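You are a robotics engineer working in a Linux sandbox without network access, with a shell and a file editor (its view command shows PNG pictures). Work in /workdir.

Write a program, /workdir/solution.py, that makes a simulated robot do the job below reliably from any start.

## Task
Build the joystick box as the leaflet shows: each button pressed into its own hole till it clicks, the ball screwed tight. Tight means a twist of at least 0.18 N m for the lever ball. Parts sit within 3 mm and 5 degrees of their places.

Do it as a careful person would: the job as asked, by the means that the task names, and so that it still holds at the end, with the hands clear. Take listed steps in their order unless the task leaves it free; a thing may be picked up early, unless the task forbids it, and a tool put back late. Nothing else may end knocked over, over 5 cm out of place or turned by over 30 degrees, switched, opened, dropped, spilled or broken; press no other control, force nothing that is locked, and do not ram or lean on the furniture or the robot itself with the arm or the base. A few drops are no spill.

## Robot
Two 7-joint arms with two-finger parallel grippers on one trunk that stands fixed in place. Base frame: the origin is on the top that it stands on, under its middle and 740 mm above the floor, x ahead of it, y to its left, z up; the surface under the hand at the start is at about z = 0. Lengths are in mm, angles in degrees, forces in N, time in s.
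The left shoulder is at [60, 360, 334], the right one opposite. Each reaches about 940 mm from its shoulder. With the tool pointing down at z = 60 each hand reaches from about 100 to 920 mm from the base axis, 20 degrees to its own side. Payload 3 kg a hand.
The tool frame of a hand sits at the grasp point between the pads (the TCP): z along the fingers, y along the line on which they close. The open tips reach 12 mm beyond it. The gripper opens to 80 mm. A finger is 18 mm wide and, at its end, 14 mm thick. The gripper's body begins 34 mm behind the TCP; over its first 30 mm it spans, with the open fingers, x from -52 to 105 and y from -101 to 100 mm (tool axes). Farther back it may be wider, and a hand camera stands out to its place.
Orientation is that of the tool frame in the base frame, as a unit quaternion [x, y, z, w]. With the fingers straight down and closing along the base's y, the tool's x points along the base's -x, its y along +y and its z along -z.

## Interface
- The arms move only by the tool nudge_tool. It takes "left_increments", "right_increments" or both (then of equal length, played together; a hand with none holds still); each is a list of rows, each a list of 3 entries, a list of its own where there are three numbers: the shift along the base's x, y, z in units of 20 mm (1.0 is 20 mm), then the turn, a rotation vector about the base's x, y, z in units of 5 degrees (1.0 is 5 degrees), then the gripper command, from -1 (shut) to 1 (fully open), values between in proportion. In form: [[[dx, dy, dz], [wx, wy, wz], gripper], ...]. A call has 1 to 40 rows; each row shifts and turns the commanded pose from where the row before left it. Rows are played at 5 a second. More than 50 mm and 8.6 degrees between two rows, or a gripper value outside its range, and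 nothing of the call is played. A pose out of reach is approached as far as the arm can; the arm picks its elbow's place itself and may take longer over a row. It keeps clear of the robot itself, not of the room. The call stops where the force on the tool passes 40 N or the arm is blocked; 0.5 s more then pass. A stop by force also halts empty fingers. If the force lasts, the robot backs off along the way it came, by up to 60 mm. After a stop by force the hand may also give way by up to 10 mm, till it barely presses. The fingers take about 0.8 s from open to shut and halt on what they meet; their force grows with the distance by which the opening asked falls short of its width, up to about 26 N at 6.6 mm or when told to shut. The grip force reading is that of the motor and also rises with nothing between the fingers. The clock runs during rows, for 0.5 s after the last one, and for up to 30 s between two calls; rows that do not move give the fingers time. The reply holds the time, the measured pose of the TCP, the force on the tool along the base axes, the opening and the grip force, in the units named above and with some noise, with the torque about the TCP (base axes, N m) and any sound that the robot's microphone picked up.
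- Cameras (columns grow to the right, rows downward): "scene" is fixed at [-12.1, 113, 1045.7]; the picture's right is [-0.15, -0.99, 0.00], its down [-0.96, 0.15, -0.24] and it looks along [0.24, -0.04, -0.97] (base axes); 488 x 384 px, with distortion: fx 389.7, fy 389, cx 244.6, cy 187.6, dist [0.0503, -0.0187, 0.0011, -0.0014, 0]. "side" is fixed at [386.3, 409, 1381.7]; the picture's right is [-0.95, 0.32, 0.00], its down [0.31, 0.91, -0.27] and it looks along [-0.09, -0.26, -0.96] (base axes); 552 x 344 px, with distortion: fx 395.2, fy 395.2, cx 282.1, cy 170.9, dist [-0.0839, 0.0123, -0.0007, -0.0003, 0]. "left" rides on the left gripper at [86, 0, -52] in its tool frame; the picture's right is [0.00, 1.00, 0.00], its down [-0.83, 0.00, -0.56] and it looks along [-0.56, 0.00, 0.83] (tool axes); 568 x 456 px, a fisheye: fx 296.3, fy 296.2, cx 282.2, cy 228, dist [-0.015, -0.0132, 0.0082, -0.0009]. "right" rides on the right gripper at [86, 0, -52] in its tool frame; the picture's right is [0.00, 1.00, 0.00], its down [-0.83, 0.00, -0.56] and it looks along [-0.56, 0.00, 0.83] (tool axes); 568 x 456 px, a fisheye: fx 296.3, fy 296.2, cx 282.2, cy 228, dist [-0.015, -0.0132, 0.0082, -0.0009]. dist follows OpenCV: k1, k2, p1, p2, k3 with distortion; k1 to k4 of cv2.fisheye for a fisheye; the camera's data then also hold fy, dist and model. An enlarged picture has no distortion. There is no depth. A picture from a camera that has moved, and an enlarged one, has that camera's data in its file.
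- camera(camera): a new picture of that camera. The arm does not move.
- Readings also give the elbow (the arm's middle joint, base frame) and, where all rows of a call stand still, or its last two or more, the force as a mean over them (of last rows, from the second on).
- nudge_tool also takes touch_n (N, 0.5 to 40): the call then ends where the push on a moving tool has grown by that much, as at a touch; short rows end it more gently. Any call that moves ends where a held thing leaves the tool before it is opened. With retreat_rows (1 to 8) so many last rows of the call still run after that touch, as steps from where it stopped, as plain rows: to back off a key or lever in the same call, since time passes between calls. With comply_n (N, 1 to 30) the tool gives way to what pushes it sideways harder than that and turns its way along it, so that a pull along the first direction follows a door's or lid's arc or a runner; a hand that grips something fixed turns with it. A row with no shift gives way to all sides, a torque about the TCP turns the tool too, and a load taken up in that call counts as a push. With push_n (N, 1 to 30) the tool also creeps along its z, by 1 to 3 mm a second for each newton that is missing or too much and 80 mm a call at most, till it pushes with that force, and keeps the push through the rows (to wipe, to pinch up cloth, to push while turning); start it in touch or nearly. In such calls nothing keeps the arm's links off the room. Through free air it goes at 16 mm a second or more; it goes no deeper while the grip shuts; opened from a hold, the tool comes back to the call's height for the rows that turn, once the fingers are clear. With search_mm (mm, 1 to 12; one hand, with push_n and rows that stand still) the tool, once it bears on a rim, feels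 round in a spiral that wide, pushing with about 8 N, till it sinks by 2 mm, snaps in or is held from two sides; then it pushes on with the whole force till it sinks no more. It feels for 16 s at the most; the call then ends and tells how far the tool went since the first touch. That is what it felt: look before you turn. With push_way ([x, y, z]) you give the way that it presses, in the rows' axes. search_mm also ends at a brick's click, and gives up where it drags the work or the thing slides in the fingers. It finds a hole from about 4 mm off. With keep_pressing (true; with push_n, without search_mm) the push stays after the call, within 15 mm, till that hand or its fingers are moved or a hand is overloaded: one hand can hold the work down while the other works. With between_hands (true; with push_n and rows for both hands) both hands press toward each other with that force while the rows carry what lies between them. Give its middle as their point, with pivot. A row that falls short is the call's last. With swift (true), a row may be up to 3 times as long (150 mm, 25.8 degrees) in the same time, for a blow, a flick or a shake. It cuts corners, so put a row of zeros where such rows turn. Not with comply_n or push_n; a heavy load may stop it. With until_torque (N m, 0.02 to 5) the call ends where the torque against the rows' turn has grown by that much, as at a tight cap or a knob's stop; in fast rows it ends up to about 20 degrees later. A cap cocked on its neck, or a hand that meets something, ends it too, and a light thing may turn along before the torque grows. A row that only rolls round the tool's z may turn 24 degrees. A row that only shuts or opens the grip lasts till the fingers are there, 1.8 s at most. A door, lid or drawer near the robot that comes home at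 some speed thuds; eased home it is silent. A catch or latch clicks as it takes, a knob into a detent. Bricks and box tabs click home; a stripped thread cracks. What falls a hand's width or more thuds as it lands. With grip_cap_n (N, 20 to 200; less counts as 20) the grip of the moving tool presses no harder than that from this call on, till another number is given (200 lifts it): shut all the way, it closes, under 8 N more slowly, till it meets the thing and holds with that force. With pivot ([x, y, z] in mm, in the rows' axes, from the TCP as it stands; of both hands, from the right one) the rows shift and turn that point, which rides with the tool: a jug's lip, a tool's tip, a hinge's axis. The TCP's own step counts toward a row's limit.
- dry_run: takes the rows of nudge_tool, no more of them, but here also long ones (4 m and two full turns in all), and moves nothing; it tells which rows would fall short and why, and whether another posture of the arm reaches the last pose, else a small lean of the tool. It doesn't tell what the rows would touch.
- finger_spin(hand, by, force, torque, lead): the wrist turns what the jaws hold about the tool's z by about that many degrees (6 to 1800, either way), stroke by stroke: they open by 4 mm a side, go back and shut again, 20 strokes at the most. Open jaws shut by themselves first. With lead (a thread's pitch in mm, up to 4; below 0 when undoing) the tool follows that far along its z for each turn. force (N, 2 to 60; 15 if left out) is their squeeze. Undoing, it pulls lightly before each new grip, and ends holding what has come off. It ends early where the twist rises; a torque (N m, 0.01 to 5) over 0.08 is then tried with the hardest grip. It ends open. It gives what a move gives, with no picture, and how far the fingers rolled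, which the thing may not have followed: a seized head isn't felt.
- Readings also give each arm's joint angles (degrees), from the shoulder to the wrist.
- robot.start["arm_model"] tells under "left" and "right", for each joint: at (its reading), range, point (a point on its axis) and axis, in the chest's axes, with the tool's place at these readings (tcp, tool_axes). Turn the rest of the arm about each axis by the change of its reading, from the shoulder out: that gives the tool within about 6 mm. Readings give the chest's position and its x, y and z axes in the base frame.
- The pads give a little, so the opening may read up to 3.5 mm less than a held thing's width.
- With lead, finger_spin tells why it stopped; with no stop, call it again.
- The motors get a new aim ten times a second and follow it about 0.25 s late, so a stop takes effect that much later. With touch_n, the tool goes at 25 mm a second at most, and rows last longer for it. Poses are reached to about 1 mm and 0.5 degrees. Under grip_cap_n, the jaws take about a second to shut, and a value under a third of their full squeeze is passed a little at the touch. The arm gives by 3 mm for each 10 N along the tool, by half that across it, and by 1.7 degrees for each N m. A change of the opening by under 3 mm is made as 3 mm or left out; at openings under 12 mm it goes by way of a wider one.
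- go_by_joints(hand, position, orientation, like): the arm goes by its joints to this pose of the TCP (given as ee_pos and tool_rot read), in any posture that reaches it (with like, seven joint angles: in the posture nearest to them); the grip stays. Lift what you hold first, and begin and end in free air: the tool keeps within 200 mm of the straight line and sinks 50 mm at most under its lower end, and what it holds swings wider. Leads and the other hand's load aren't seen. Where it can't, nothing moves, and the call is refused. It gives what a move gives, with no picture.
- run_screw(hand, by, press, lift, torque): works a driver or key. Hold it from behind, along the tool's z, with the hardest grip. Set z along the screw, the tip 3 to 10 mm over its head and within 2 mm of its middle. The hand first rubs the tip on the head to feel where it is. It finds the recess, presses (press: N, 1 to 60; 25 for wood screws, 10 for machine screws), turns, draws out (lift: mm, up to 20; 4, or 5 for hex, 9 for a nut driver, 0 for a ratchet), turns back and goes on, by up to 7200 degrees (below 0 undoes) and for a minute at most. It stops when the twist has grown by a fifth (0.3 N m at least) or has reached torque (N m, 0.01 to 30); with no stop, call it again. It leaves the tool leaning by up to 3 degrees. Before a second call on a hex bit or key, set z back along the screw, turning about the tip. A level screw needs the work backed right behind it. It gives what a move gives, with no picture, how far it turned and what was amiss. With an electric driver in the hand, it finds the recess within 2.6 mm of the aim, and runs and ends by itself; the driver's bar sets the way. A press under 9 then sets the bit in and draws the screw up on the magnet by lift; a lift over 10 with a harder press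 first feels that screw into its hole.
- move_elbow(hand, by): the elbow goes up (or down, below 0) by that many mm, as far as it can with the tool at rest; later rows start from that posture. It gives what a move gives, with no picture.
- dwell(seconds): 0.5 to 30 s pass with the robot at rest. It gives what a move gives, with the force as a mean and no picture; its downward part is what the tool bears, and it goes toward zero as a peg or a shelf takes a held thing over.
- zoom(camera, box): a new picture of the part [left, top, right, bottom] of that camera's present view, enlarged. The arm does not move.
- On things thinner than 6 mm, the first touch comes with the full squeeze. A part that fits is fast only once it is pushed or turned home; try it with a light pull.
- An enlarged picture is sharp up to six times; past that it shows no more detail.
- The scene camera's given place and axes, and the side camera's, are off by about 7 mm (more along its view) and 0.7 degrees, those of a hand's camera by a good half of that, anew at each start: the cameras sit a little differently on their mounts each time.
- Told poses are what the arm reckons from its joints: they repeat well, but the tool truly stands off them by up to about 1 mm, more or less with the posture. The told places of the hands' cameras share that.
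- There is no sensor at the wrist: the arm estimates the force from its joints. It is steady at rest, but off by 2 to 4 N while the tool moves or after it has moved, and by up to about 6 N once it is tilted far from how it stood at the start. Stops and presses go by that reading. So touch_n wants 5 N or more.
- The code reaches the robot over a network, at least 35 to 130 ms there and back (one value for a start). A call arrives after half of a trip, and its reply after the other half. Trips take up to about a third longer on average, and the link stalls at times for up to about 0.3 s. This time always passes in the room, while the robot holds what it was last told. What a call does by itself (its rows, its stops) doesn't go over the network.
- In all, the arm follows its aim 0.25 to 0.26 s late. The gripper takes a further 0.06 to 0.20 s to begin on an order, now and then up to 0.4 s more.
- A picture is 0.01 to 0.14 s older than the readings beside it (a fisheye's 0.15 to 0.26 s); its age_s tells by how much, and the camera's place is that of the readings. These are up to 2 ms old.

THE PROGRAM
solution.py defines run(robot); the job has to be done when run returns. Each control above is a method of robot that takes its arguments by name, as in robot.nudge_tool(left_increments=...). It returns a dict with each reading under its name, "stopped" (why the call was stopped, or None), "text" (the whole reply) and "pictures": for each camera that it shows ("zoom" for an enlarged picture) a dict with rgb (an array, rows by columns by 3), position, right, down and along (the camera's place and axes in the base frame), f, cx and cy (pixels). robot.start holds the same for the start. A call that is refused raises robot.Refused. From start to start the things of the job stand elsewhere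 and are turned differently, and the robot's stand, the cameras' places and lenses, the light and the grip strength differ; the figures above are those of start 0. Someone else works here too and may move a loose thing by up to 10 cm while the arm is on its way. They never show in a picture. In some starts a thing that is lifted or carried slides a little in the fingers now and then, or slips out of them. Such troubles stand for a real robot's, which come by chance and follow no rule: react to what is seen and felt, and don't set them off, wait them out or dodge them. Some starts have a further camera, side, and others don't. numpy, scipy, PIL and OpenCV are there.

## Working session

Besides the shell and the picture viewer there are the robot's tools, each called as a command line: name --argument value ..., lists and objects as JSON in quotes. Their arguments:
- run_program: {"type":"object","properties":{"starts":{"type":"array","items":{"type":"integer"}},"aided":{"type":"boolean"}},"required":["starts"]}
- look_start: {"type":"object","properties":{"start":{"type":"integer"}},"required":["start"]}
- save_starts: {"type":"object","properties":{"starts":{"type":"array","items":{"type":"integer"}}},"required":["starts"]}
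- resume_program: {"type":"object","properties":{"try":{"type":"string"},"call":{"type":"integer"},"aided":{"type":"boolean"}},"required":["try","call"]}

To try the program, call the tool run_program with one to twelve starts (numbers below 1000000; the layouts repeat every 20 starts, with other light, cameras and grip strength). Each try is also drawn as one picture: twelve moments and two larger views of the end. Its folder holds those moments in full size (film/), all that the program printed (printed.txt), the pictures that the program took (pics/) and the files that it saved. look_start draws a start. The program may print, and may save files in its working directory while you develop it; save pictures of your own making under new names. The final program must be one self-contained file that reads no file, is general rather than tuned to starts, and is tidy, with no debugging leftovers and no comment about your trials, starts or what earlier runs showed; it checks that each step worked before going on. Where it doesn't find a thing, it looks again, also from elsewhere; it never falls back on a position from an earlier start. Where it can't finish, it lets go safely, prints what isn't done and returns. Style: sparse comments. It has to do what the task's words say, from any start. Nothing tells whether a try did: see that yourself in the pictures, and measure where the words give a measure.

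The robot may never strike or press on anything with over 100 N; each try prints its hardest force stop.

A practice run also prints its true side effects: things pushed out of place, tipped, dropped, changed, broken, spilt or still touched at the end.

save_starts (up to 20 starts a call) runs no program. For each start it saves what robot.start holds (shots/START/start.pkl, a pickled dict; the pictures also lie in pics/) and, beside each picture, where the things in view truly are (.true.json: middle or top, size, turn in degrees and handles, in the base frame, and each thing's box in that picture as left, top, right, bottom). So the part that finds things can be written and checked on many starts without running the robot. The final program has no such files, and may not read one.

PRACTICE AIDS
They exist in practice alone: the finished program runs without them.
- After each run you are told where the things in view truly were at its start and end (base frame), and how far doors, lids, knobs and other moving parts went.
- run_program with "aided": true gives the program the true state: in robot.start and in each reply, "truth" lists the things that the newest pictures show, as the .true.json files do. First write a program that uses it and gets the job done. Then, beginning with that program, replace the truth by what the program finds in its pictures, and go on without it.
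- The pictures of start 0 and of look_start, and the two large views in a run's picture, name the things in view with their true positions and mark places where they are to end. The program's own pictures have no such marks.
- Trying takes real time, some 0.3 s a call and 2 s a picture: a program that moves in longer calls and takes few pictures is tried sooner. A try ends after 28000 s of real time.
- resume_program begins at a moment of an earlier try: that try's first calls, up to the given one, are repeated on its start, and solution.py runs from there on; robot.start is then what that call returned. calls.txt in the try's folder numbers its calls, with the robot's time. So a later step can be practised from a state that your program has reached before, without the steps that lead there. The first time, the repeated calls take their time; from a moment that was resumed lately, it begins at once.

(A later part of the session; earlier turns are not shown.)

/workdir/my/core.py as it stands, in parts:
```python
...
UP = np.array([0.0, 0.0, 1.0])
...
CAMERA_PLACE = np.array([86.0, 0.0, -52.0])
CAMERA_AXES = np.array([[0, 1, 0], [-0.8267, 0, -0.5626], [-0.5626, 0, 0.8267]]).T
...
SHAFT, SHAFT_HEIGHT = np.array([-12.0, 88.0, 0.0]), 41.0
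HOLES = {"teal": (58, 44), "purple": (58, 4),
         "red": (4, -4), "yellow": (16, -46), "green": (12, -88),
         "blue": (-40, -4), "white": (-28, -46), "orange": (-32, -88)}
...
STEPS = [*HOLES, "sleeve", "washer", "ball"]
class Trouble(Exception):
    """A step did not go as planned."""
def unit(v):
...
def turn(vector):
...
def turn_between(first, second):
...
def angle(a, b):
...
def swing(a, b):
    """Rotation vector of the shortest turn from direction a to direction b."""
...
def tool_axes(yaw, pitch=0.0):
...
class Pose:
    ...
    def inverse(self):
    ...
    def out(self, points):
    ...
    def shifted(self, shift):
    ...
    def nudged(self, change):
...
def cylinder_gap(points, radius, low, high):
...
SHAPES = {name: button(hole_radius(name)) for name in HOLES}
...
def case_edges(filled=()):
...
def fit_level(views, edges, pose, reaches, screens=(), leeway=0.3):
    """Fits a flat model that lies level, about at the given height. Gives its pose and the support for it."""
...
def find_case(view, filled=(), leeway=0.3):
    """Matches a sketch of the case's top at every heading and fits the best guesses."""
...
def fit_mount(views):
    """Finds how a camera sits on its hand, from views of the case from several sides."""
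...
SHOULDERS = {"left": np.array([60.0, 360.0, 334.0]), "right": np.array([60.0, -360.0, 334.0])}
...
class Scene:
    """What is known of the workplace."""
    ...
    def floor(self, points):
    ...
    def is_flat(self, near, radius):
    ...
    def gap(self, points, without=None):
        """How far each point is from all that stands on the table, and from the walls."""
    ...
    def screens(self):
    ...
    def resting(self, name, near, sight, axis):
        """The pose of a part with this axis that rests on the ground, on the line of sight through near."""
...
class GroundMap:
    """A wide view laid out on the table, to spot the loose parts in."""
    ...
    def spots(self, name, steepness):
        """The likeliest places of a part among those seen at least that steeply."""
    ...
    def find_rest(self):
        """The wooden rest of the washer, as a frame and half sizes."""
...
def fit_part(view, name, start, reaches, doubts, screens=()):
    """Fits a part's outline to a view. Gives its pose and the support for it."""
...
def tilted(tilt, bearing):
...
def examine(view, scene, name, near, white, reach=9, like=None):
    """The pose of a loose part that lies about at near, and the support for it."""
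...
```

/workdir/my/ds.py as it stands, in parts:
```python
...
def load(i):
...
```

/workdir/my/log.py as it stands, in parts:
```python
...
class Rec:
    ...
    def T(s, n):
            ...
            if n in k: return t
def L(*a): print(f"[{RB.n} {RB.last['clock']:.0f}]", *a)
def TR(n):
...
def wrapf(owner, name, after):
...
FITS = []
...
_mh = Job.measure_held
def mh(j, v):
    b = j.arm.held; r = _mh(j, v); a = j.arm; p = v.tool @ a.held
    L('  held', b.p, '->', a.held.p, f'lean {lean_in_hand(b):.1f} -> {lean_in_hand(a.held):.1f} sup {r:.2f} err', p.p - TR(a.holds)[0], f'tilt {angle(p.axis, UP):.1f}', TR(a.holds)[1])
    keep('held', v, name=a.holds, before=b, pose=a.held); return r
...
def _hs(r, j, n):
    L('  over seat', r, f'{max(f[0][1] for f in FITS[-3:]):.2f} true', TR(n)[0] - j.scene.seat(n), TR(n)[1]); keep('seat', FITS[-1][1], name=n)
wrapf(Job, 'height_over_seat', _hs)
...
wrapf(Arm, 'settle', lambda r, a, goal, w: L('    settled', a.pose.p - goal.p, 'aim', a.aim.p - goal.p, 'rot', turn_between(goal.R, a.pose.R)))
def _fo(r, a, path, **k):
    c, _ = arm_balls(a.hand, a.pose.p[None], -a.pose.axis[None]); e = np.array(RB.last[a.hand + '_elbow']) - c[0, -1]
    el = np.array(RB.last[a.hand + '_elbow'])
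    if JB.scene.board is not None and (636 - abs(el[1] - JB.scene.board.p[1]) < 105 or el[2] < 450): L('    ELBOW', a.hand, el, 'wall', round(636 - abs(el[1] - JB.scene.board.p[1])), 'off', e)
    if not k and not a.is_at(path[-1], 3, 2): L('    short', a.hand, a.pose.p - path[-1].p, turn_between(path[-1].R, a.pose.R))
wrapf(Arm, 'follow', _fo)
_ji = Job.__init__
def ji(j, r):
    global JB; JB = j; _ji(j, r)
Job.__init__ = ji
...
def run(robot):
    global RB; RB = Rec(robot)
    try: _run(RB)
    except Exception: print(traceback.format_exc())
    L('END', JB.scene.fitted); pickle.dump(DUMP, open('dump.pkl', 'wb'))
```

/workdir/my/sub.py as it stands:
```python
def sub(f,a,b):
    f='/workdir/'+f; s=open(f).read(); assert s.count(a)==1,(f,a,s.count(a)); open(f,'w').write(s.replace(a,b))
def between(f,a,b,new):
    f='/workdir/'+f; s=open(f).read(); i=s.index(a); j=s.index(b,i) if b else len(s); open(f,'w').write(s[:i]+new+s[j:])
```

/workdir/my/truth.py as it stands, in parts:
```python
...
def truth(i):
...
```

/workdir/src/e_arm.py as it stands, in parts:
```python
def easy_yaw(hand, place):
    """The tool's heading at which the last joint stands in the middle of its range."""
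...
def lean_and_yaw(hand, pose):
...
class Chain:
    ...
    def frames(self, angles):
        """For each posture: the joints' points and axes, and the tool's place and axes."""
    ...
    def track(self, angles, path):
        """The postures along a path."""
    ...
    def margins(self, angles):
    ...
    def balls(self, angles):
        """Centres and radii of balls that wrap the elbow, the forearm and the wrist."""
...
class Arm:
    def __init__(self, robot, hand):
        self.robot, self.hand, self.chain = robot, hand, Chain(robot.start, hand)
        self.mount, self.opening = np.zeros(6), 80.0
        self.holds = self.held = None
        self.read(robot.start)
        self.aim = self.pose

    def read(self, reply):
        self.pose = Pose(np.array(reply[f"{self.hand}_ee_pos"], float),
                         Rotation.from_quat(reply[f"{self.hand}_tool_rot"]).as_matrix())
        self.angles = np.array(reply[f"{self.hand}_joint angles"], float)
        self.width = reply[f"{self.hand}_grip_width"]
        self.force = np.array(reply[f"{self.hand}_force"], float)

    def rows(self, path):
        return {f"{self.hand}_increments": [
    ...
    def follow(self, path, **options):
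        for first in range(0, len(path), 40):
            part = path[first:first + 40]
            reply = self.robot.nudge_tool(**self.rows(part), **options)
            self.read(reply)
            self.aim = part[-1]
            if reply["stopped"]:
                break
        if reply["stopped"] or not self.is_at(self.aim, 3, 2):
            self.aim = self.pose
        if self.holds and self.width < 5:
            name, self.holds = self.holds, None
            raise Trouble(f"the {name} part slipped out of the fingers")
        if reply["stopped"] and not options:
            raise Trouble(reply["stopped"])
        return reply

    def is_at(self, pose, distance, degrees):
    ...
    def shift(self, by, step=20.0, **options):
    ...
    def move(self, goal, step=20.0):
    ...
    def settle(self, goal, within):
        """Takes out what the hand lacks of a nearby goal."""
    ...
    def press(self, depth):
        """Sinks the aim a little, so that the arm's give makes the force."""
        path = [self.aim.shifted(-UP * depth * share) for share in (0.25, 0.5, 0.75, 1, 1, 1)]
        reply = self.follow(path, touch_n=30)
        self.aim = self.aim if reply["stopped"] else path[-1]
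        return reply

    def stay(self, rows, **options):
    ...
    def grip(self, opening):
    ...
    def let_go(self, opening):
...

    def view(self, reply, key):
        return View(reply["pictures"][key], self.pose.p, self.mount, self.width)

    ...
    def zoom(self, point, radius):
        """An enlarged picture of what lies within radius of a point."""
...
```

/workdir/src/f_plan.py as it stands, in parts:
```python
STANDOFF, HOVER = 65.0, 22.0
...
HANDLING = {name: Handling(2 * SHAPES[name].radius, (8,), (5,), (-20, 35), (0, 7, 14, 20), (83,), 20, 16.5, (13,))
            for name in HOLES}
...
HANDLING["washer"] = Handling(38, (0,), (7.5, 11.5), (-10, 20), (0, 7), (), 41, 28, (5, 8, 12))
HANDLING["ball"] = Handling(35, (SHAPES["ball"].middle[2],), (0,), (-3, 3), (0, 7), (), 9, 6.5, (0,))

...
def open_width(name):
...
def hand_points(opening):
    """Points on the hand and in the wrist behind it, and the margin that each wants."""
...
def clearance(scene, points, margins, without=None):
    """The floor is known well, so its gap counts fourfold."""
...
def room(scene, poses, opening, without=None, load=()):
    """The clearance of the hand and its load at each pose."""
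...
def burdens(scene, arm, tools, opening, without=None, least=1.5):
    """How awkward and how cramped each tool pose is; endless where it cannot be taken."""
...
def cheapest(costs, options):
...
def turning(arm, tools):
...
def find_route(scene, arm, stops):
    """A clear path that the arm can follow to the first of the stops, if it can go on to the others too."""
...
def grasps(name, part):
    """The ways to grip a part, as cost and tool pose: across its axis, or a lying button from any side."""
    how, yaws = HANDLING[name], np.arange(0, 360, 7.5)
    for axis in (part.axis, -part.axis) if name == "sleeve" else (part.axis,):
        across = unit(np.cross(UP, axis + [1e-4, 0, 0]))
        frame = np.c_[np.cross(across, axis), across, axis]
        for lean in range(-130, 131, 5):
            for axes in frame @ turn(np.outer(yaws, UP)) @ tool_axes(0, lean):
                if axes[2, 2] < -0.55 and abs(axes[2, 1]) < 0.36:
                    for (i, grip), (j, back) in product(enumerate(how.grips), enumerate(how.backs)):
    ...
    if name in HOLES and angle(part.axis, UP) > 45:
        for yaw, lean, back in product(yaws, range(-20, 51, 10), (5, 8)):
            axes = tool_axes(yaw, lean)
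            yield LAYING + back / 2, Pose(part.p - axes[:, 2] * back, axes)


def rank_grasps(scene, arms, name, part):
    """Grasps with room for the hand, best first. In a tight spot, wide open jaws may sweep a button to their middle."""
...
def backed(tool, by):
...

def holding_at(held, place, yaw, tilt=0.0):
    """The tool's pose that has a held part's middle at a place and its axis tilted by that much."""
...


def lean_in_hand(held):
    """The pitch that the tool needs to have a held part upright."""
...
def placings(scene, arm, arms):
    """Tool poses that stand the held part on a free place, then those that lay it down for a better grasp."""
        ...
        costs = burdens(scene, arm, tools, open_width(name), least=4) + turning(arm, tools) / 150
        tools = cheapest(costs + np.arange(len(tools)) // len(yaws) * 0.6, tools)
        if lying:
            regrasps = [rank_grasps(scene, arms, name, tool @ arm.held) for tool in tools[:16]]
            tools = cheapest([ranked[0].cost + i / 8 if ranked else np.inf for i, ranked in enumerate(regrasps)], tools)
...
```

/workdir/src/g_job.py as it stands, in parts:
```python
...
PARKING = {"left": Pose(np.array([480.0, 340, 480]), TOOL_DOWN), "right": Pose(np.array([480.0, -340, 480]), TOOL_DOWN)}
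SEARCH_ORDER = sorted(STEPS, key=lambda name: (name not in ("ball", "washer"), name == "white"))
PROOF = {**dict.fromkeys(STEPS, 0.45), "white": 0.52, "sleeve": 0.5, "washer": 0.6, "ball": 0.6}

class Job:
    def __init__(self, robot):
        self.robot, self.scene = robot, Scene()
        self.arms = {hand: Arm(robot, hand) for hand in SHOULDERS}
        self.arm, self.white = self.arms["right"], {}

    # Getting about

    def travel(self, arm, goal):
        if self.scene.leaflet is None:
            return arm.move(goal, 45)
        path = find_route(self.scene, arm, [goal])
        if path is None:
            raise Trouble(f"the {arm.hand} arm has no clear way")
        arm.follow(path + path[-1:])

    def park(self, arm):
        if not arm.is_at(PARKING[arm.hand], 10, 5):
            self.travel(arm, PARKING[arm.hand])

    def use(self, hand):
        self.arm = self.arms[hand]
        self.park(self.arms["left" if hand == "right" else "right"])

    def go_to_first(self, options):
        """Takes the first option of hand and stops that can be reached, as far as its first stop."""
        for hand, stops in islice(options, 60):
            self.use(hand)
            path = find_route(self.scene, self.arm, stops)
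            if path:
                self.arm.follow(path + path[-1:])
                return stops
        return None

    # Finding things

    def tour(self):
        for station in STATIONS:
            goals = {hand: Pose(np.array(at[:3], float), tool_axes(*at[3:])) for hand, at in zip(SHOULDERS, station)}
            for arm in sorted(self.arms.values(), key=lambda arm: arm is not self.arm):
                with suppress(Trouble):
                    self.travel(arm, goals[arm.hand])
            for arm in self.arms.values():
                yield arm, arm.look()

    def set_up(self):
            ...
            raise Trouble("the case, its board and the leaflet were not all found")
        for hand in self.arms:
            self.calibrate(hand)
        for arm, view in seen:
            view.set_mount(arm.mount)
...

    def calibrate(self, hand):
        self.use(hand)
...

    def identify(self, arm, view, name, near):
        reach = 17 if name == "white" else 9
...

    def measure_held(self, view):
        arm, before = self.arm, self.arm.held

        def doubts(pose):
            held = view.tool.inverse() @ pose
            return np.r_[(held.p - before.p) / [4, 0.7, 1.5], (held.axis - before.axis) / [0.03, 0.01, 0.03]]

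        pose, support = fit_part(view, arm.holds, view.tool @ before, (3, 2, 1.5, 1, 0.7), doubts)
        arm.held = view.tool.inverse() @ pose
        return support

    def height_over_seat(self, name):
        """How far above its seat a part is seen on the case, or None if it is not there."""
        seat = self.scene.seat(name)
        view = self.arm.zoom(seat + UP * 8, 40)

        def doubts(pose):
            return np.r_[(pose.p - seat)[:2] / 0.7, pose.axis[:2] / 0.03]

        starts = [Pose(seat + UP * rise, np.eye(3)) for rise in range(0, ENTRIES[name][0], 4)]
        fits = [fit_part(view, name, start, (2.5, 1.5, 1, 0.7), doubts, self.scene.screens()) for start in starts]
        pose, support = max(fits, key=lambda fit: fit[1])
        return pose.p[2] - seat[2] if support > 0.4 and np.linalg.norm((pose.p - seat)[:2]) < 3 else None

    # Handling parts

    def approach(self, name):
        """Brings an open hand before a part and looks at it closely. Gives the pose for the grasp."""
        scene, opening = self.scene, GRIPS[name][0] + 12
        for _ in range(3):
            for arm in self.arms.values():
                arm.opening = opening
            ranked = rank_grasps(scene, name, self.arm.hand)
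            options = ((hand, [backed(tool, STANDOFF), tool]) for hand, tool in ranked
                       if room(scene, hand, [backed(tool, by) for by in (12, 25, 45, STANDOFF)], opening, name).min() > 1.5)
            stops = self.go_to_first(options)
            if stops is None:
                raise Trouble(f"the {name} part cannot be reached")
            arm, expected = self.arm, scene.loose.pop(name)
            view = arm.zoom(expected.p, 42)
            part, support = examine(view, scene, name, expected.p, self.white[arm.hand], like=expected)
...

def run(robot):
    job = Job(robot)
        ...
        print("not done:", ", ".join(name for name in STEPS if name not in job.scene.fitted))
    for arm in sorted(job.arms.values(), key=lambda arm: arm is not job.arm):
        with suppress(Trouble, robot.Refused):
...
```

```bash
cd /workdir/my && python3 - <<'E'
from sub import *
sub('src/f_plan.py','product(yaws, range(-20, 51, 10), (5, 8))','product(yaws[::2], range(-25, 56, 5), (5, 8))')
sub('src/f_plan.py','''def holding_at(''','''def has_way_back(scene, tool, opening, without=None):
    return room(scene, [backed(tool, by) for by in (12, 25, 45, STANDOFF)], opening, without).min() > 1.5


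def facing(point, distance, axes):
    """The tool's pose with these axes whose camera has a point in plain view."""
    eye = Pose(np.zeros(3), axes) @ Pose(CAMERA_PLACE, CAMERA_AXES)
    return Pose(point - eye.out(unit(np.array([0, -0.15, 1])) * distance), axes)


def holding_at(''')
sub('src/f_plan.py','''        tools = cheapest(costs + np.arange(len(tools)) // len(yaws) * 0.6, tools)
''','''        tools = cheapest(costs + np.arange(len(tools)) // len(yaws) * 0.6, tools)
        tools = [tool for tool in tools[:40] if has_way_back(scene, tool, open_width(name))]
''')
sub('src/e_arm.py','''        self.holds = self.held = None
''','''        self.holds = self.held = None
        self.clicks = 0
''')
sub('src/e_arm.py','''        self.force = np.array(reply[f"{self.hand}_force"], float)
''','''        self.force = np.array(reply[f"{self.hand}_force"], float)
        self.clicks += any(sound in str(reply.get("heard")) for sound in ("snap", "click"))
''')
sub('src/e_arm.py','self.holds and self.width < 5','self.holds and self.width < 8')
sub('src/e_arm.py','''        reply = self.follow(path, touch_n=30)
        self.aim = self.aim if reply["stopped"] else path[-1]
        return reply
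''','''        if not self.follow(path, touch_n=30)["stopped"]:
            self.aim = path[-1]
''')
sub('src/e_arm.py','''    def view(self, reply, key):''','''    def spin(self, by, torque):
        """Screws in what the jaws hold. Tells whether the torque was reached."""
        reply = self.robot.finger_spin(hand=self.hand, by=by, force=15, torque=torque, lead=1.0)
        self.read(reply)
        self.holds, self.aim, self.opening = None, self.pose, self.width
        return "torque asked" in (reply["stopped"] or "")

    def view(self, reply, key):''')

between('src/g_job.py','class Job:','    # Finding things','''class Job:
    def __init__(self, robot):
        self.robot, self.scene = robot, Scene()
        self.arms = {hand: Arm(robot, hand) for hand in SHOULDERS}
        self.arm, self.white = self.arms["right"], {}
        self.is_stale = True
        self.is_placed, self.tried = False, []

    # Getting about

    def both_arms(self):
        return sorted(self.arms.values(), key=lambda arm: arm is not self.arm)

    def travel(self, arm, goal):
        if self.scene.leaflet is None:
            return arm.move(goal, 45)
        path = find_route(self.scene, arm, [goal])
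        if path is None:
            raise Trouble(f"the {arm.hand} arm has no clear way")
        arm.follow(path + path[-1:])

    def park(self, arm):
        if not arm.is_at(PARKING[arm.hand], 10, 5):
            self.travel(arm, PARKING[arm.hand])

    def use(self, arm):
        self.arm = arm
        self.park(self.both_arms()[1])

    def go_to(self, arm, stops):
        """Goes to the first of the stops, if the arm can go on to the others from there."""
        self.use(arm)
        path = find_route(self.scene, arm, stops)
        if path:
            arm.follow(path + path[-1:])
        return bool(path)

    def repeats(self, tool):
        """A cost for doing the same thing as before once more."""
        return 3 * sum(np.linalg.norm(tool.p - old.p) < 30 and np.linalg.norm(turn_between(old.R, tool.R)) < 25
                       for old in self.tried)

''')
sub('src/g_job.py','''            for arm in sorted(self.arms.values(), key=lambda arm: arm is not self.arm):
                with suppress(Trouble):
                    self.travel(arm, goals''','''            for arm in self.both_arms():
                with suppress(Trouble):
                    self.travel(arm, goals''')
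sub('src/g_job.py','''        for hand in self.arms:
            self.calibrate(hand)
''','''        for arm in self.arms.values():
            self.calibrate(arm)
''')
between('src/g_job.py','    def calibrate(self, hand):','    def identify(','''    def calibrate(self, arm):
        self.use(arm)
        side, middle, views = (1 if arm.hand == "left" else -1), self.scene.case.out([-10, 0, 0]), []
        for yaw, pitch in ((55, 5), (0, 32), (-85, 5), (-40, 15), (20, 0), (90, 20), (-60, 25)):
            with suppress(Trouble):
                self.travel(arm, facing(middle, 215, tool_axes(side * yaw, pitch)))
                arm.stay(2)
                views.append(arm.zoom(middle, 115))
            if len(views) >= 3:
                mount, case, supports = fit_mount(views)
                if np.sort(supports)[-3] > 0.7:
                    arm.mount, self.scene.case = mount, case
                    return
        raise Trouble(f"the {arm.hand} camera could not be calibrated on the case")

    def survey(self, wanted):
        """Finds anew where the case and the loose parts lie."""
        scene, found, rest, has_case = self.scene, {}, None, False
        for count, (arm, view) in enumerate(self.tour()):
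            has_case = has_case or self.locate_case(view)
            ground = GroundMap(view, scene)
            self.white.setdefault(arm.hand, ground.white)
            rest = rest or ground.find_rest()
            scene.rest = rest or scene.rest
            missing = [name for name in SEARCH_ORDER if name not in (*found, *scene.fitted, self.arm.holds)]
            for name in missing:
                for spot in ground.spots(name, 0.68 if count < 4 else 0.5):
                    if name not in found and all(np.linalg.norm(spot - part.p) > 24 for part in found.values()):
                        part = self.identify(arm, arm.zoom(spot, 45), name, spot)
                        found.update({name: part} if part else {})
            if has_case and (set(missing) <= set(found) or (count >= 5 and wanted in (None, *found))):
                break
        scene.loose, self.is_stale = found, False
        if wanted not in (None, *found):
            raise Trouble(f"the {wanted} part was not found")

    def locate_case(self, view):
        """Checks in a wide view that the case is where it was, or finds it anew."""
        scene = self.scene
        case, support = fit_level([view], case_edges(scene.fitted), scene.case, (6, 4, 2.5, 2))
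        if support < 0.55:
            case, support = find_case(view, scene.fitted)
        if support > 0.55 and np.abs(case.out(SHAFT) - scene.case.out(SHAFT)).max() > 3:
            scene.case = case
        return support > 0.55

''')
between('src/g_job.py','    def measure_held(','def run(robot):','''    def measure_held(self, view):
        """Finds how the part sits in the fingers, where it may have slid or turned. Tells whether it was seen."""
        arm = self.arm

        def fit_from(start):
            def doubts(pose):
                held = view.tool.inverse() @ pose
                return np.r_[(held.p - start.p) / [4, 0.7, 1.5], (held.axis - start.axis) / [0.03, 0.01, 0.03]]

            return fit_part(view, arm.holds, view.tool @ start, (3, 2, 1.5, 1, 0.7), doubts)

        pose, support = fit_from(arm.held)
        if support < 0.55:
            slides = product((-4, 0, 4), (0,), (0, 4, 8), (0,), (-12, 0, 12), (0,))
            other, more = max((fit_from(arm.held.nudged(np.array(slide))) for slide in slides), key=lambda fit: fit[1])
            pose, support = (other, more) if more > support + 0.08 else (pose, support)
        if support > 0.3:
            arm.held = view.tool.inverse() @ pose
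        return support > 0.3

    def height_over_seat(self, name):
        """How far above its seat a part is seen on the case, or None if it is not there."""
        seat = self.scene.seat(name)
        view = self.arm.zoom(seat + UP * 8, 40)

        def doubts(pose):
            return np.r_[(pose.p - seat)[:2] / 0.7, pose.axis[:2] / 0.03]

        starts = [Pose(seat + UP * rise, np.eye(3)) for rise in np.arange(0, HANDLING[name].entry, 4)]
        fits = [fit_part(view, name, start, (2.5, 1.5, 1, 0.7), doubts, self.scene.screens()) for start in starts]
        pose, support = max(fits, key=lambda fit: fit[1])
        return pose.p[2] - seat[2] if support > 0.4 and np.linalg.norm((pose.p - seat)[:2]) < 3 else None

    def find_on_seat(self, name):
        """The height of a part over its seat, looked at from other sides if need be."""
        arm, seat = self.arm, self.scene.seat(name)
        height = self.height_over_seat(name) if np.linalg.norm(arm.pose.p - seat) < 150 else None
        for yaw in (-45, 45, -110):
            if height is None:
                with suppress(Trouble):
                    self.travel(arm, facing(seat, 190, tool_axes(easy_yaw(arm.hand, seat) + yaw, 15)))
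                    self.refit_case(arm.zoom(self.scene.case.p, 130))
                    height = self.height_over_seat(name)
        if height is None:
            self.is_placed = False
            raise Trouble(f"the {name} part is not in its place")
        return height

    # Handling parts

    def come_before(self, name, grasp):
        grasp.arm.opening = grasp.opening
        return (has_way_back(self.scene, grasp.tool, grasp.opening, name)
                and self.go_to(grasp.arm, [backed(grasp.tool, STANDOFF), grasp.tool]))

    def look_closely(self, name, expected):
        arm = self.arm
        view = arm.zoom(expected.p, 42)
        part, support = examine(view, self.scene, name, expected.p, self.white[arm.hand], like=expected)
        if support < PROOF[name] + 0.08:
            is_likely = support > PROOF[name] - 0.13 and np.linalg.norm(part.p - expected.p) < 5
            part = self.identify(arm, view, name, expected.p) or (part if is_likely else None)
        if part is None:
            raise Trouble(f"the {name} part is no longer where it was seen")
        return part

    def approach(self, name):
        """Brings an open hand before a part and looks at it closely. Gives the pose for the grasp."""
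        scene = self.scene
        for _ in range(3):
            ranked = rank_grasps(scene, self.both_arms(), name, scene.loose[name])
            ranked.sort(key=lambda grasp: grasp.cost + self.repeats(grasp.tool))
            grasp = next((grasp for grasp in ranked[:80] if self.come_before(name, grasp)), None)
            if grasp is None:
                raise Trouble(f"the {name} part cannot be reached")
            self.tried.append(grasp.tool)
            expected = scene.loose[name]
            part = scene.loose[name] = self.look_closely(name, expected)
            twist = swing(expected.axis, part.axis)
            tool = Pose(part.p, turn(twist)) @ grasp.tool.shifted(-expected.p)
            if np.linalg.norm(twist) < 10 and room(scene, [tool], grasp.opening, name)[0] > 0.5:
                return tool
        raise Trouble(f"the {name} part does not lie still")

    def pick(self, name):
        tool = self.approach(name)
        arm, part, opening = self.arm, self.scene.loose.pop(name), self.arm.opening
        arm.move(backed(tool, 25))
        touched = arm.shift(tool.p - arm.aim.p, 5, touch_n=10)["stopped"]
        if not touched:
            arm.settle(tool, 1.0)
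            arm.grip(0)
        held = arm.pose.inverse() @ part
        is_across = abs(held.axis[1]) < 0.1
        if touched or abs(arm.width + 1 - HANDLING[name].width) > (2.5 if is_across else 9):
            arm.grip(opening)
            arm.move(backed(tool, STANDOFF))
            raise Trouble(f"the {name} part was not gripped")
        axis = held.axis * [1, not is_across, 1] * (-1 if name == "sleeve" and held.axis[2] > 0 else 1)
        arm.holds, arm.held = name, Pose(held.p * [1, 0, 1], turn(swing(UP, axis + [1e-6, 0, 0])))
        lifted = arm.aim.shifted(UP * 14)
        if has_way_back(self.scene, lifted, arm.width):
            arm.move(lifted, 7)
        arm.move(backed(arm.aim, STANDOFF - 10), 15)

    def set_down(self):
        """Puts the held part on a free place, from where it can be taken better."""
        arm, scene, name = self.arm, self.scene, self.arm.holds
        tool = next((tool for tool in placings(scene, arm, self.both_arms())
                     if self.go_to(arm, [tool.shifted(UP * 50), tool, backed(tool, STANDOFF)])), None)
        if tool is None:
            raise Trouble(f"there is no place to put the {name} part down")
        arm.move(tool.shifted(UP * 10))
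        arm.shift(-UP * 10.5, 3, touch_n=6)
        part = arm.pose @ arm.held
        arm.let_go(open_width(name))
        arm.move(backed(arm.aim, STANDOFF))
        scene.loose[name] = scene.resting(name, part.p, -UP, UP if part.axis[2] > 0.8 else part.axis)

    def bring_over_seat(self, name):
        """Gives the height over the seat at which the part can be let go, or None if the grasp does not suit."""
        arm, scene, how = self.arm, self.scene, HANDLING[name]
        least, most = how.fitting_leans
        if not least - 1 <= lean_in_hand(arm.held) <= most + 1 or abs(arm.held.axis[1]) > 0.1:
            return None
        options = [(rise, holding_at(arm.held, scene.seat(name) + UP * rise, yaw))
                   for rise in how.releases for yaw in range(0, 360, 15)]
        rises, tools = zip(*options)
        costs = (burdens(scene, arm, tools, how.width + 8, least=0.5) + turning(arm, tools) / 150
                 + np.array(rises) / 5 + [self.repeats(tool) for tool in tools])
        for rise, tool in cheapest(costs, options):
            if self.go_to(arm, [tool.shifted(UP * (how.entry + HOVER - rise)), tool]):
                self.tried.append(tool)
                return rise
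        return None

    def lower_in(self, name, release):
        """Lowers the held part into its hole or over the shaft, feeling for the way. Tells whether it went in."""
        arm, scene, how = self.arm, self.scene, HANDLING[name]

        def is_inside():
            return (arm.pose @ arm.held).p[2] - scene.seat(name)[2] <= how.inside

        for _ in range(3):
            view = arm.zoom(arm.pose.out([0, 0, 70]), 200)
            if not self.measure_held(view):
                return False
            self.refit_case(view)
            axes = turn(swing((arm.aim @ arm.held).axis, UP)) @ arm.aim.R
            above = Pose(scene.seat(name) + UP * (how.entry + 3) - axes @ arm.held.p, axes)
            if room(scene, [above.shifted(-UP * (how.entry + 3 - release))], arm.width)[0] < -1:
                return False
            arm.move(above, 10)
            arm.settle(above, 0.4)
            arm.shift(-UP * (how.entry + 3 - release), 3 if how.entry > 30 else 2, touch_n=12 if name in HOLES else 7)
            if not is_inside():
                arm.stay(3, push_n=6, search_mm=4, push_way=[0, 0, -1])
            if is_inside():
                return True
            arm.move(above.shifted(UP * (HOVER - 3)))
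        return False

    def place(self, name):
        """Takes the held part to its seat and leaves it there, or puts it down for another grasp."""
        arm = self.arm
        release = self.bring_over_seat(name)
        if release is not None and self.lower_in(name, release):
            self.is_placed, self.is_tight = True, name == "ball" and self.screw()
            arm.let_go(HANDLING[name].width + 8)
            arm.shift(UP * 55)
        elif name == "washer":
            raise Trouble("the washer does not go over the sleeve")
        else:
            self.set_down()

    def screw(self):
        return any(self.arm.spin(1800, TIGHT) for _ in range(4))

    def come_over(self, point, opening):
        """Brings the upright hand over a point on the case."""
        arm = self.arm
        arm.grip(opening)
        tools = [Pose(point, tool_axes(yaw)) for yaw in range(0, 360, 15)]
        costs = burdens(self.scene, arm, tools, opening) + turning(arm, tools) / 40
        if not any(self.go_to(arm, [tool.shifted(UP * 35), tool]) for tool in cheapest(costs, tools)):
            raise Trouble("the hand cannot get over the seat")

    def press_home(self, name):
        arm, top = self.arm, self.scene.seat(name) + UP * (SHAPES[name].half_height + 12)
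        self.come_over(top, 0)
        arm.move(Pose(top + UP * 6, arm.aim.R))
        arm.settle(Pose(top + UP * 6, arm.aim.R), 1.0)
        arm.shift(-UP * 9, 1.2, touch_n=6)
        for depth in (4, 2, 2, 1.5, 1.5, 1.5, 1.5, 1.5):
            if not arm.clicks and arm.force[2] < 32:
                arm.press(depth)
        arm.shift(UP * 50)
        if not arm.clicks:
            raise Trouble(f"the {name} button did not click")

    def tighten_ball(self, height):
        arm, middle = self.arm, self.scene.seat("ball") + UP * (height + SHAPES["ball"].middle[2])
        self.come_over(middle, open_width("ball"))
        arm.shift(middle - arm.aim.p, 5, touch_n=10)
        self.is_tight = self.screw()
        arm.shift(UP * 55)

    def fit(self, name):
        """One go at a part, from wherever the last one ended."""
        is_loose = not (self.arm.holds or self.is_placed)
        if self.is_stale or (is_loose and name not in self.scene.loose):
            self.survey(name if is_loose else None)
        if is_loose:
            self.pick(name)
        if self.arm.holds:
            self.arm.clicks = 0
            self.place(name)
        if not self.is_placed:
            return
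        height = self.find_on_seat(name)
        if name in HOLES:
            self.press_home(name)
        elif name == "ball" and (height > 2.5 or not self.is_tight):
            return self.tighten_ball(height)
        elif height > 2.5:
            raise Trouble(f"the {name} part has not gone all the way down")
        self.scene.fitted.append(name)

    def work(self):
        self.set_up()
        for name in STEPS:
            self.is_placed, self.tried = False, []
            for _ in range(ATTEMPTS):
                try:
                    self.fit(name)
                except (Trouble, self.robot.Refused) as trouble:
                    print(trouble)
                    self.is_stale = True
                if name in self.scene.fitted:
                    break
            else:
                raise Trouble(f"gave up on the {name} part")

    def withdraw(self):
        with suppress(Trouble, self.robot.Refused):
            if self.arm.holds:
                self.set_down()
        for arm in self.both_arms():
            with suppress(Trouble, self.robot.Refused):
                self.park(arm)


''')
between('src/g_job.py','''    for arm in sorted(job.arms.values(), key=lambda arm: arm is not job.arm):''',None,'''    job.withdraw()
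''')
sub('src/g_job.py','''        self.is_placed, self.tried = False, []

    # Getting''','''        self.is_placed, self.is_tight, self.tried = False, False, []

    # Getting''')
sub('src/g_job.py','''

class Job:''','''
ATTEMPTS, TIGHT = 10, 0.25


class Job:''')
sub('src/f_plan.py','''(0,), (-3, 3), (0, 7)''','''(0,), (-2, 2), (0, 7)''')

# dev log to a file
s=open('log.py').read()
s=s.replace('''def L(*a): print(f"[{RB.n} {RB.last['clock']:.0f}]", *a)''','''LOG = open('log.txt', 'w')
def L(*a): _print(f"[{RB.n} {RB.last['clock']:.0f}]", *a, file=LOG, flush=True)
_print = print
def print(*a): L('PRINT', *a); _print(*[str(x)[:90] for x in a])''')
s=s.replace('''f'lean {lean_in_hand(b):.1f} -> {lean_in_hand(a.held):.1f} sup {r:.2f} err\'''','''f'lean {lean_in_hand(b):.1f} -> {lean_in_hand(a.held):.1f} sup {max(f[0][1] for f in FITS[n0:]):.2f} err\'''').replace("b = j.arm.held; r = _mh(j, v)","b = j.arm.held; n0 = len(FITS); r = _mh(j, v)")
s=s.replace("for f in FITS[-3:]):.2f} true","for f in FITS[-int(np.ceil(HANDLING[n].entry / 4)):]):.2f} true")
i=s.index('def _fo('); j=s.index("wrapf(Arm, 'follow'")
s=s[:i]+'''def _fo(r, a, path, **k):
    if JB.scene.board is not None:
        g = clearance(JB.scene, *a.chain.balls(a.angles[None]))[0]; P = a.chain.frames(a.angles[None])[0][0]
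        u = unit(P[4] - P[0]); up = unit(UP - u * u[2]); sw = np.degrees(np.arctan2((P[3] - P[0]) @ np.cross(up, u), (P[3] - P[0]) @ up))
        if g < 0 or abs(sw) > 35: L('    ELBOW', a.hand, P[3], f'gap {g:.0f} swivel {sw:.0f}')
    if not k and not a.is_at(path[-1], 3, 2): L('    short', a.hand, a.pose.p - path[-1].p, turn_between(path[-1].R, a.pose.R))
wrapf(G, 'find_route', lambda r, sc, a, stops: r or L('    no route', a.hand, stops[0].p, f'yaw {lean_and_yaw(a.hand, stops[0])[1]:.0f} tail', -stops[0].axis * 10))
wrapf(Job, 'survey', lambda r, j, w: L('SURVEY missing', [n for n in STEPS if n not in (*j.scene.loose, *j.scene.fitted)]))
'''+s[j:]
s=s.replace("except Exception: print(traceback.format_exc())","except Exception: _print(traceback.format_exc())")
s=s.replace("L('END', JB.scene.fitted);","L('END', len(JB.scene.fitted), f'cpu {time.process_time():.0f}');")
open('log.py','w').write(s)
E
python3 build.py log
cat > sim.py <<'E'
# kinematic dry simulation of the planner: true scenes, no pictures
from ds import *; import core; from core import *; import time,copy
from multiprocessing import Pool
np.set_printoptions(precision=0, suppress=True, linewidth=220)
S=pickle.load(open('scenes.pkl','rb')); F=pickle.load(open('fits.pkl','rb'))
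class Fake:
    class Refused(Exception): pass
    def __init__(s,i):
        s.start=pickle.load(open(f'/workdir/shots/{i}/start.pkl','rb')); s.r={k:v for k,v in s.start.items() if k!='pictures'}; s.t=0
    def run(s,h,rows):
        a=s.job.arms[h]; T=a.aim; path=[]
        for d,w,g in rows: T=T.nudged(np.r_[np.array(d)*20,np.array(w)*5]); path.append(T)
        return a,path,a.chain.track(a.angles,path)
    def dry_run(s,**k):
        (key,rows),=k.items(); a,path,q=s.run(key.split('_')[0],rows); P=np.vstack([T.out(hand_points(46)[0]) for T in path])
        bad=min(cylinder_gap(P-x,92,-400,60).min() for x in SHOULDERS.values())<0
        return {'text':'would fall short; no clear posture' if bad else 'ok'}
    def nudge_tool(s,**k):
        key=[x for x in k if 'incr' in x][0]; h=key.split('_')[0]; a,path,q=s.run(h,k[key]); s.t+=len(path)/5+.6
        if s.job.scene.board:
            g=clearance(s.job.scene,*a.chain.balls(q)).min(); m=a.chain.margins(q).min()
            if g<-3 or m<0.5: s.out.append(f'!!{h[0]} arm{g:.0f} mg{m:.0f} {path[-1].p}')
        w=(k[key][-1][2]+1)*40
        if w<1 and (a.holds or s.picking): w=HANDLING[a.holds or s.picking].width-1
        s.r.update({h+'_ee_pos':path[-1].p,h+'_tool_rot':Rotation.from_matrix(path[-1].R).as_quat(),h+'_joint angles':q[-1],h+'_grip_width':w,'heard':'snap' if k.get('touch_n')==30 else None}); return s.r
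    def finger_spin(s,**k): return {**s.r,'stopped':'torque asked'}
def one(arg):
    i,seed=arg; rb=Fake(i); rb.out=out=[]; rb.picking=None; sc=copy.deepcopy(S[i]); truth={r[1]:r[2] for r in F if r[0]==i}; t0=time.time()
    if seed:
        rng=np.random.default_rng(seed*100+i); sc.loose=truth
        for n in rng.choice(STEPS[:9],3,replace=False):
            for _ in range(99):
                p=truth[n].p*[1,1,0]+np.r_[rng.uniform(-90,90,2),0]; p[2]=sc.floor(p)
                if sc.gap(p[None]+UP*15,n)[0]>35 and sc.is_flat(p,22) and p[0]>60:
                    truth[n]=sc.resting(n,p+UP*15,-UP,UP if rng.random()<.4 else tilted(90 if n=='sleeve' else 83,rng.uniform(0,360))); break
    class J(Job):
        def set_up(s):
            for a in s.arms.values(): a.move(Pose(np.r_[a.pose.p[:2], 400], a.pose.R), 45)
            next(s.tour()); s.scene=sc; sc.loose=dict(truth)
            for a in s.arms.values():
                s.use(a); side=1 if a.hand=='left' else -1
                for yaw,pitch in ((55, 5), (0, 32), (-85, 5)):
                    try: s.travel(a,facing(sc.case.out([-10,0,0]),215,tool_axes(side*yaw,pitch)))
                    except Trouble: out.append(f'cal{a.hand[0]}{yaw}')
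        def survey(s,w):
            list(islice(s.tour(),4)); s.is_stale=False
            if w and w not in sc.loose: raise Trouble('lost')
        def look_closely(s,n,e): return e
        def measure_held(s,v): return True
        def refit_case(s,v): pass
        def find_on_seat(s,n): return 0
        def pick(s,n):
            rb.picking=n; p=sc.loose[n]; Job.pick(s,n); rb.picking=None; l=lean_in_hand(s.arm.held)
            if abs(l)>20 or NR[0]: out.append(f'{n}({p.p[0]:.0f},{p.p[1]:.0f},t{angle(p.axis,UP):.0f}){s.arm.hand[0]}{l:.0f}'+(f' nr{NR[0]}' if NR[0] else '')); NR[0]=0
        def set_down(s):
            n=s.arm.holds; Job.set_down(s); p=sc.loose[n]; out.append(f'>{n[:2]}({p.p[0]:.0f},{p.p[1]:.0f},t{angle(p.axis,UP):.0f})')
    NR=[0]
    def fr(*a):
        r=find_route(*a); NR[0]+=r is None; return r
    core.find_route=fr; core.print=lambda *a: out.append('**'+' '.join(map(str,a)))
    Arm.look=lambda s:None; Arm.zoom=lambda s,*a:None
    rb.job=j=J(rb)
    try: j.work()
    except Trouble as t: out.append('FAIL '+str(t))
    j.withdraw()
    if not all(a.is_at(PARKING[a.hand],10,5) for a in j.arms.values()): out.append('NOT PARKED')
    print(f'L{i} {time.time()-t0:.0f}s/{rb.t:.0f}s',' '.join(out)[:600],flush=True)
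if __name__=='__main__':
    seed=int(sys.argv[1])
    with Pool(2) as p: p.map(one,[(int(i),seed) for i in sys.argv[2:] or range(20)],1)
E
export OMP_NUM_THREADS=1 OPENBLAS_NUM_THREADS=1; timeout 570 python3 sim.py 0
```

```text
L2 17s/296s **the right arm has no clear way **the right arm has no clear way **the right arm has no clear way **the right arm has no clear way **the right arm has no clear way **the right arm has no clear way **the right arm has no clear way **the right arm has no clear way **the right arm has no clear way **the right arm has no clear way FAIL gave up on the white part NOT PARKED
L0 30s/181s teal(317,-280,t86)r60 >te(410,-350,t0) **the right arm has no clear way **the right arm has no clear way **the right arm has no clear way **the right arm has no clear way **the right arm has no clear way **the right arm has no clear way **the right arm has no clear way **the right arm has no clear way **the right arm has no clear way **the right arm has no clear way FAIL gave up on the red part NOT PARKED
L3 18s/274s **the right arm has no clear way red(197,-263,t0)l0 nr1 **the right arm has no clear way **the right arm has no clear way **the right arm has no clear way **the right arm has no clear way **the right arm has no clear way **the right arm has no clear way **the right arm has no clear way **the right arm has no clear way **the right arm has no clear way **the right arm has no clear way FAIL gave up on the blue part NOT PARKED
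L5 32s/150s **the right arm has no clear way **the right arm has no clear way **the right arm has no clear way **the right arm has no clear way **the right arm has no clear way **the right arm has no clear way **the right arm has no clear way **the right arm has no clear way **the right arm has no clear way **the right arm has no clear way FAIL gave up on the red part NOT PARKED
L4 76s/684s calr55 teal(446,-177,t0)r0 nr1 green(198,7,t0)l0 nr7 white(145,-214,t0)l-20 nr22 >sl(410,430,t0) >sl(410,430,t0) >sl(410,430,t0) >sl(410,430,t0) >sl(410,430,t0) >sl(410,430,t0) washer(276,361,t0)r15 nr19 ball(300,477,t0)l10 nr31 >ba(410,430,t0) >ba(410,430,t0) >ba(410,430,t0) >ba(410,430,t0) >ba(410,430,t0) >ba(410,430,t0) >ba(410,430,t0) >ba(410,430,t0) >ba(410,430,t0) >ba(410,430,t0) FAIL gave up on the ball part
L6 40s/384s red(246,-398,t0)r35 yellow(363,-403,t0)r10 nr9 green(156,-121,t0)l15 nr17 **the left arm has no clear way **the left arm has no clear way **the left arm has no clear way **the left arm has no clear way **the left arm has no clear way **the left arm has no clear way **the left arm has no clear way **the left arm has no clear way **the left arm has no clear way **the left arm has no clear way FAIL gave up on the washer part NOT PARKED
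L7 23s/223s teal(339,-341,t0)l0 nr4 red(194,-154,t83)l-100 nr15 **there is no place to put the red part down **there is no place to put the red part down **there is no place to put the red part down **there is no place to put the red part down **there is no place to put the red part down **there is no place to put the red part down **there is no place to put the red part down **there is no place to put the red part down **there is no place to put the red part down **there is no place to put the red part down FAIL gave up on the red part
L9 32s/474s yellow(301,-445,t83)r65 nr1 >ye(470,-350,t0) green(198,-220,t83)l-80 >gr(470,250,t83) green(470,250,t83)l-40 >gr(470,250,t0) white(303,-294,t0)l0 nr1
L8 54s/377s white(90,-135,t0)r35 nr34 washer(325,312,t0)l15 nr12
L11 21s/388s green(242,110,t0)l-10 nr3 blue(403,-288,t80)r60 >bl(410,-350,t0) **the right arm has no clear way **the right arm has no clear way **the right arm has no clear way **the right arm has no clear way **the right arm has no clear way **the right arm has no clear way **the right arm has no clear way **the right arm has no clear way **the right arm has no clear way **the right arm has no clear way FAIL gave up on the sleeve part NOT PARKED
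L10 56s/451s yellow(339,-247,t0)l0 nr7 green(130,-34,t0)l30 white(151,-130,t83)l-100 nr7 >wh(320,-170,t83) white(320,-170,t83)r70 nr5 >wh(320,-170,t0) washer(275,311,t0)r5 nr5
L12 54s/390s teal(340,-337,t0)l0 nr7 green(208,94,t0)l10 nr6 washer(324,313,t0)l10 nr31
L13 40s/489s red(199,-288,t83)l-90 >re(440,280,t83) red(440,280,t83)r60 >re(440,280,t0) yellow(350,-435,t83)r60 >ye(440,280,t0) ball(354,373,t0)r-0 nr16
L15 27s/150s **the right arm has no clear way **the right arm has no clear way **the right arm has no clear way **the right arm has no clear way **the right arm has no clear way **the right arm has no clear way **the right arm has no clear way **the right arm has no clear way **the right arm has no clear way **the right arm has no clear way FAIL gave up on the red part NOT PARKED
L18 19s/376s green(116,62,t0)l25 washer(327,362,t0)r5 nr14
L16 63s/480s red(196,-207,t83)l-83 >re(440,-110,t83) red(440,-110,t83)r65 >re(470,-350,t0) orange(195,-249,t83)l-85 >or(350,-140,t83) orange(350,-140,t83)l-35 >or(350,-140,t0) washer(328,360,t0)r5 nr12 **the right arm has no clear way ball(496,366,t0)l0 nr1
L19 34s/406s red(107,-191,t0)l-20 nr1 white(290,-265,t0)l0 nr1 washer(324,312,t0)r5 nr7 ball(267,447,t0)l50 nr23 >ba(440,430,t0)multiprocessing.pool.RemoteTraceback: 
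"""
Traceback (most recent call last):
  File "/workdir/my/sim.py", line 63, in one
    try: j.work()
         ~~~~~~^^
  File "/workdir/my/core.py", line 1539, in work
    self.fit(name)
    ~~~~~~~~^^^^^^
  File "/workdir/my/core.py", line 1521, in fit
    self.place(name)
    ~~~~~~~~~~^^^^^^
  File "/workdir/my/core.py", line 1478, in place
    self.set_down()
    ~~~~~~~~~~~~~^^
  File "/workdir/my/sim.py", line 56, in set_down
    n=s.arm.holds; Job.set_down(s); p=sc.loose[n]; out.append(f'>{n[:2]}({p.p[0]:.0f},{p.p[1]:.0f},t{angle(p.axis,UP):.0f})')
                   ~~~~~~~~~~~~^^^
  File "/workdir/my/core.py", line 1413, in set_down
    tool = next((tool for tool in placings(scene, arm, self.both_arms())
  File "/workdir/my/core.py", line 1413, in <genexpr>
    tool = next((tool for tool in placings(scene, arm, self.both_arms())
                                  ~~~~~~~~^^^^^^^^^^^^^^^^^^^^^^^^^^^^^^
  File "/workdir/my/core.py", line 1137, in placings
    costs = burdens(scene, arm, tools, open_width(name), least=4) + turning(arm, tools) / 150
            ~~~~~~~^^^^^^^^^^^^^^^^^^^^^^^^^^^^^^^^^^^^^^^^^^^^^^
  File "/workdir/my/core.py", line 974, in burdens
    angles = arm.chain.postures(tools)
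  File "/workdir/my/core.py", line 778, in postures
    angles[:, 0] = self.axes[0, 2] * heading((places - self.points[0]).T)
                                              ~~~~~~~^~~~~~~~~~~~~~~~
ValueError: operands could not be broadcast together with shapes (0,) (3,) 
"""

The above exception was the direct cause of the following exception:

Traceback (most recent call last):
  File "/workdir/my/sim.py", line 70, in <module>
    with Pool(2) as p: p.map(one,[(int(i),seed) for i in sys.argv[2:] or range(20)],1)
                       ~~~~~^^^^^^^^^^^^^^^^^^^^^^^^^^^^^^^^^^^^^^^^^^^^^^^^^^^^^^^^^^
ValueError: operands could not be broadcast together with shapes (0,) (3,) 
```

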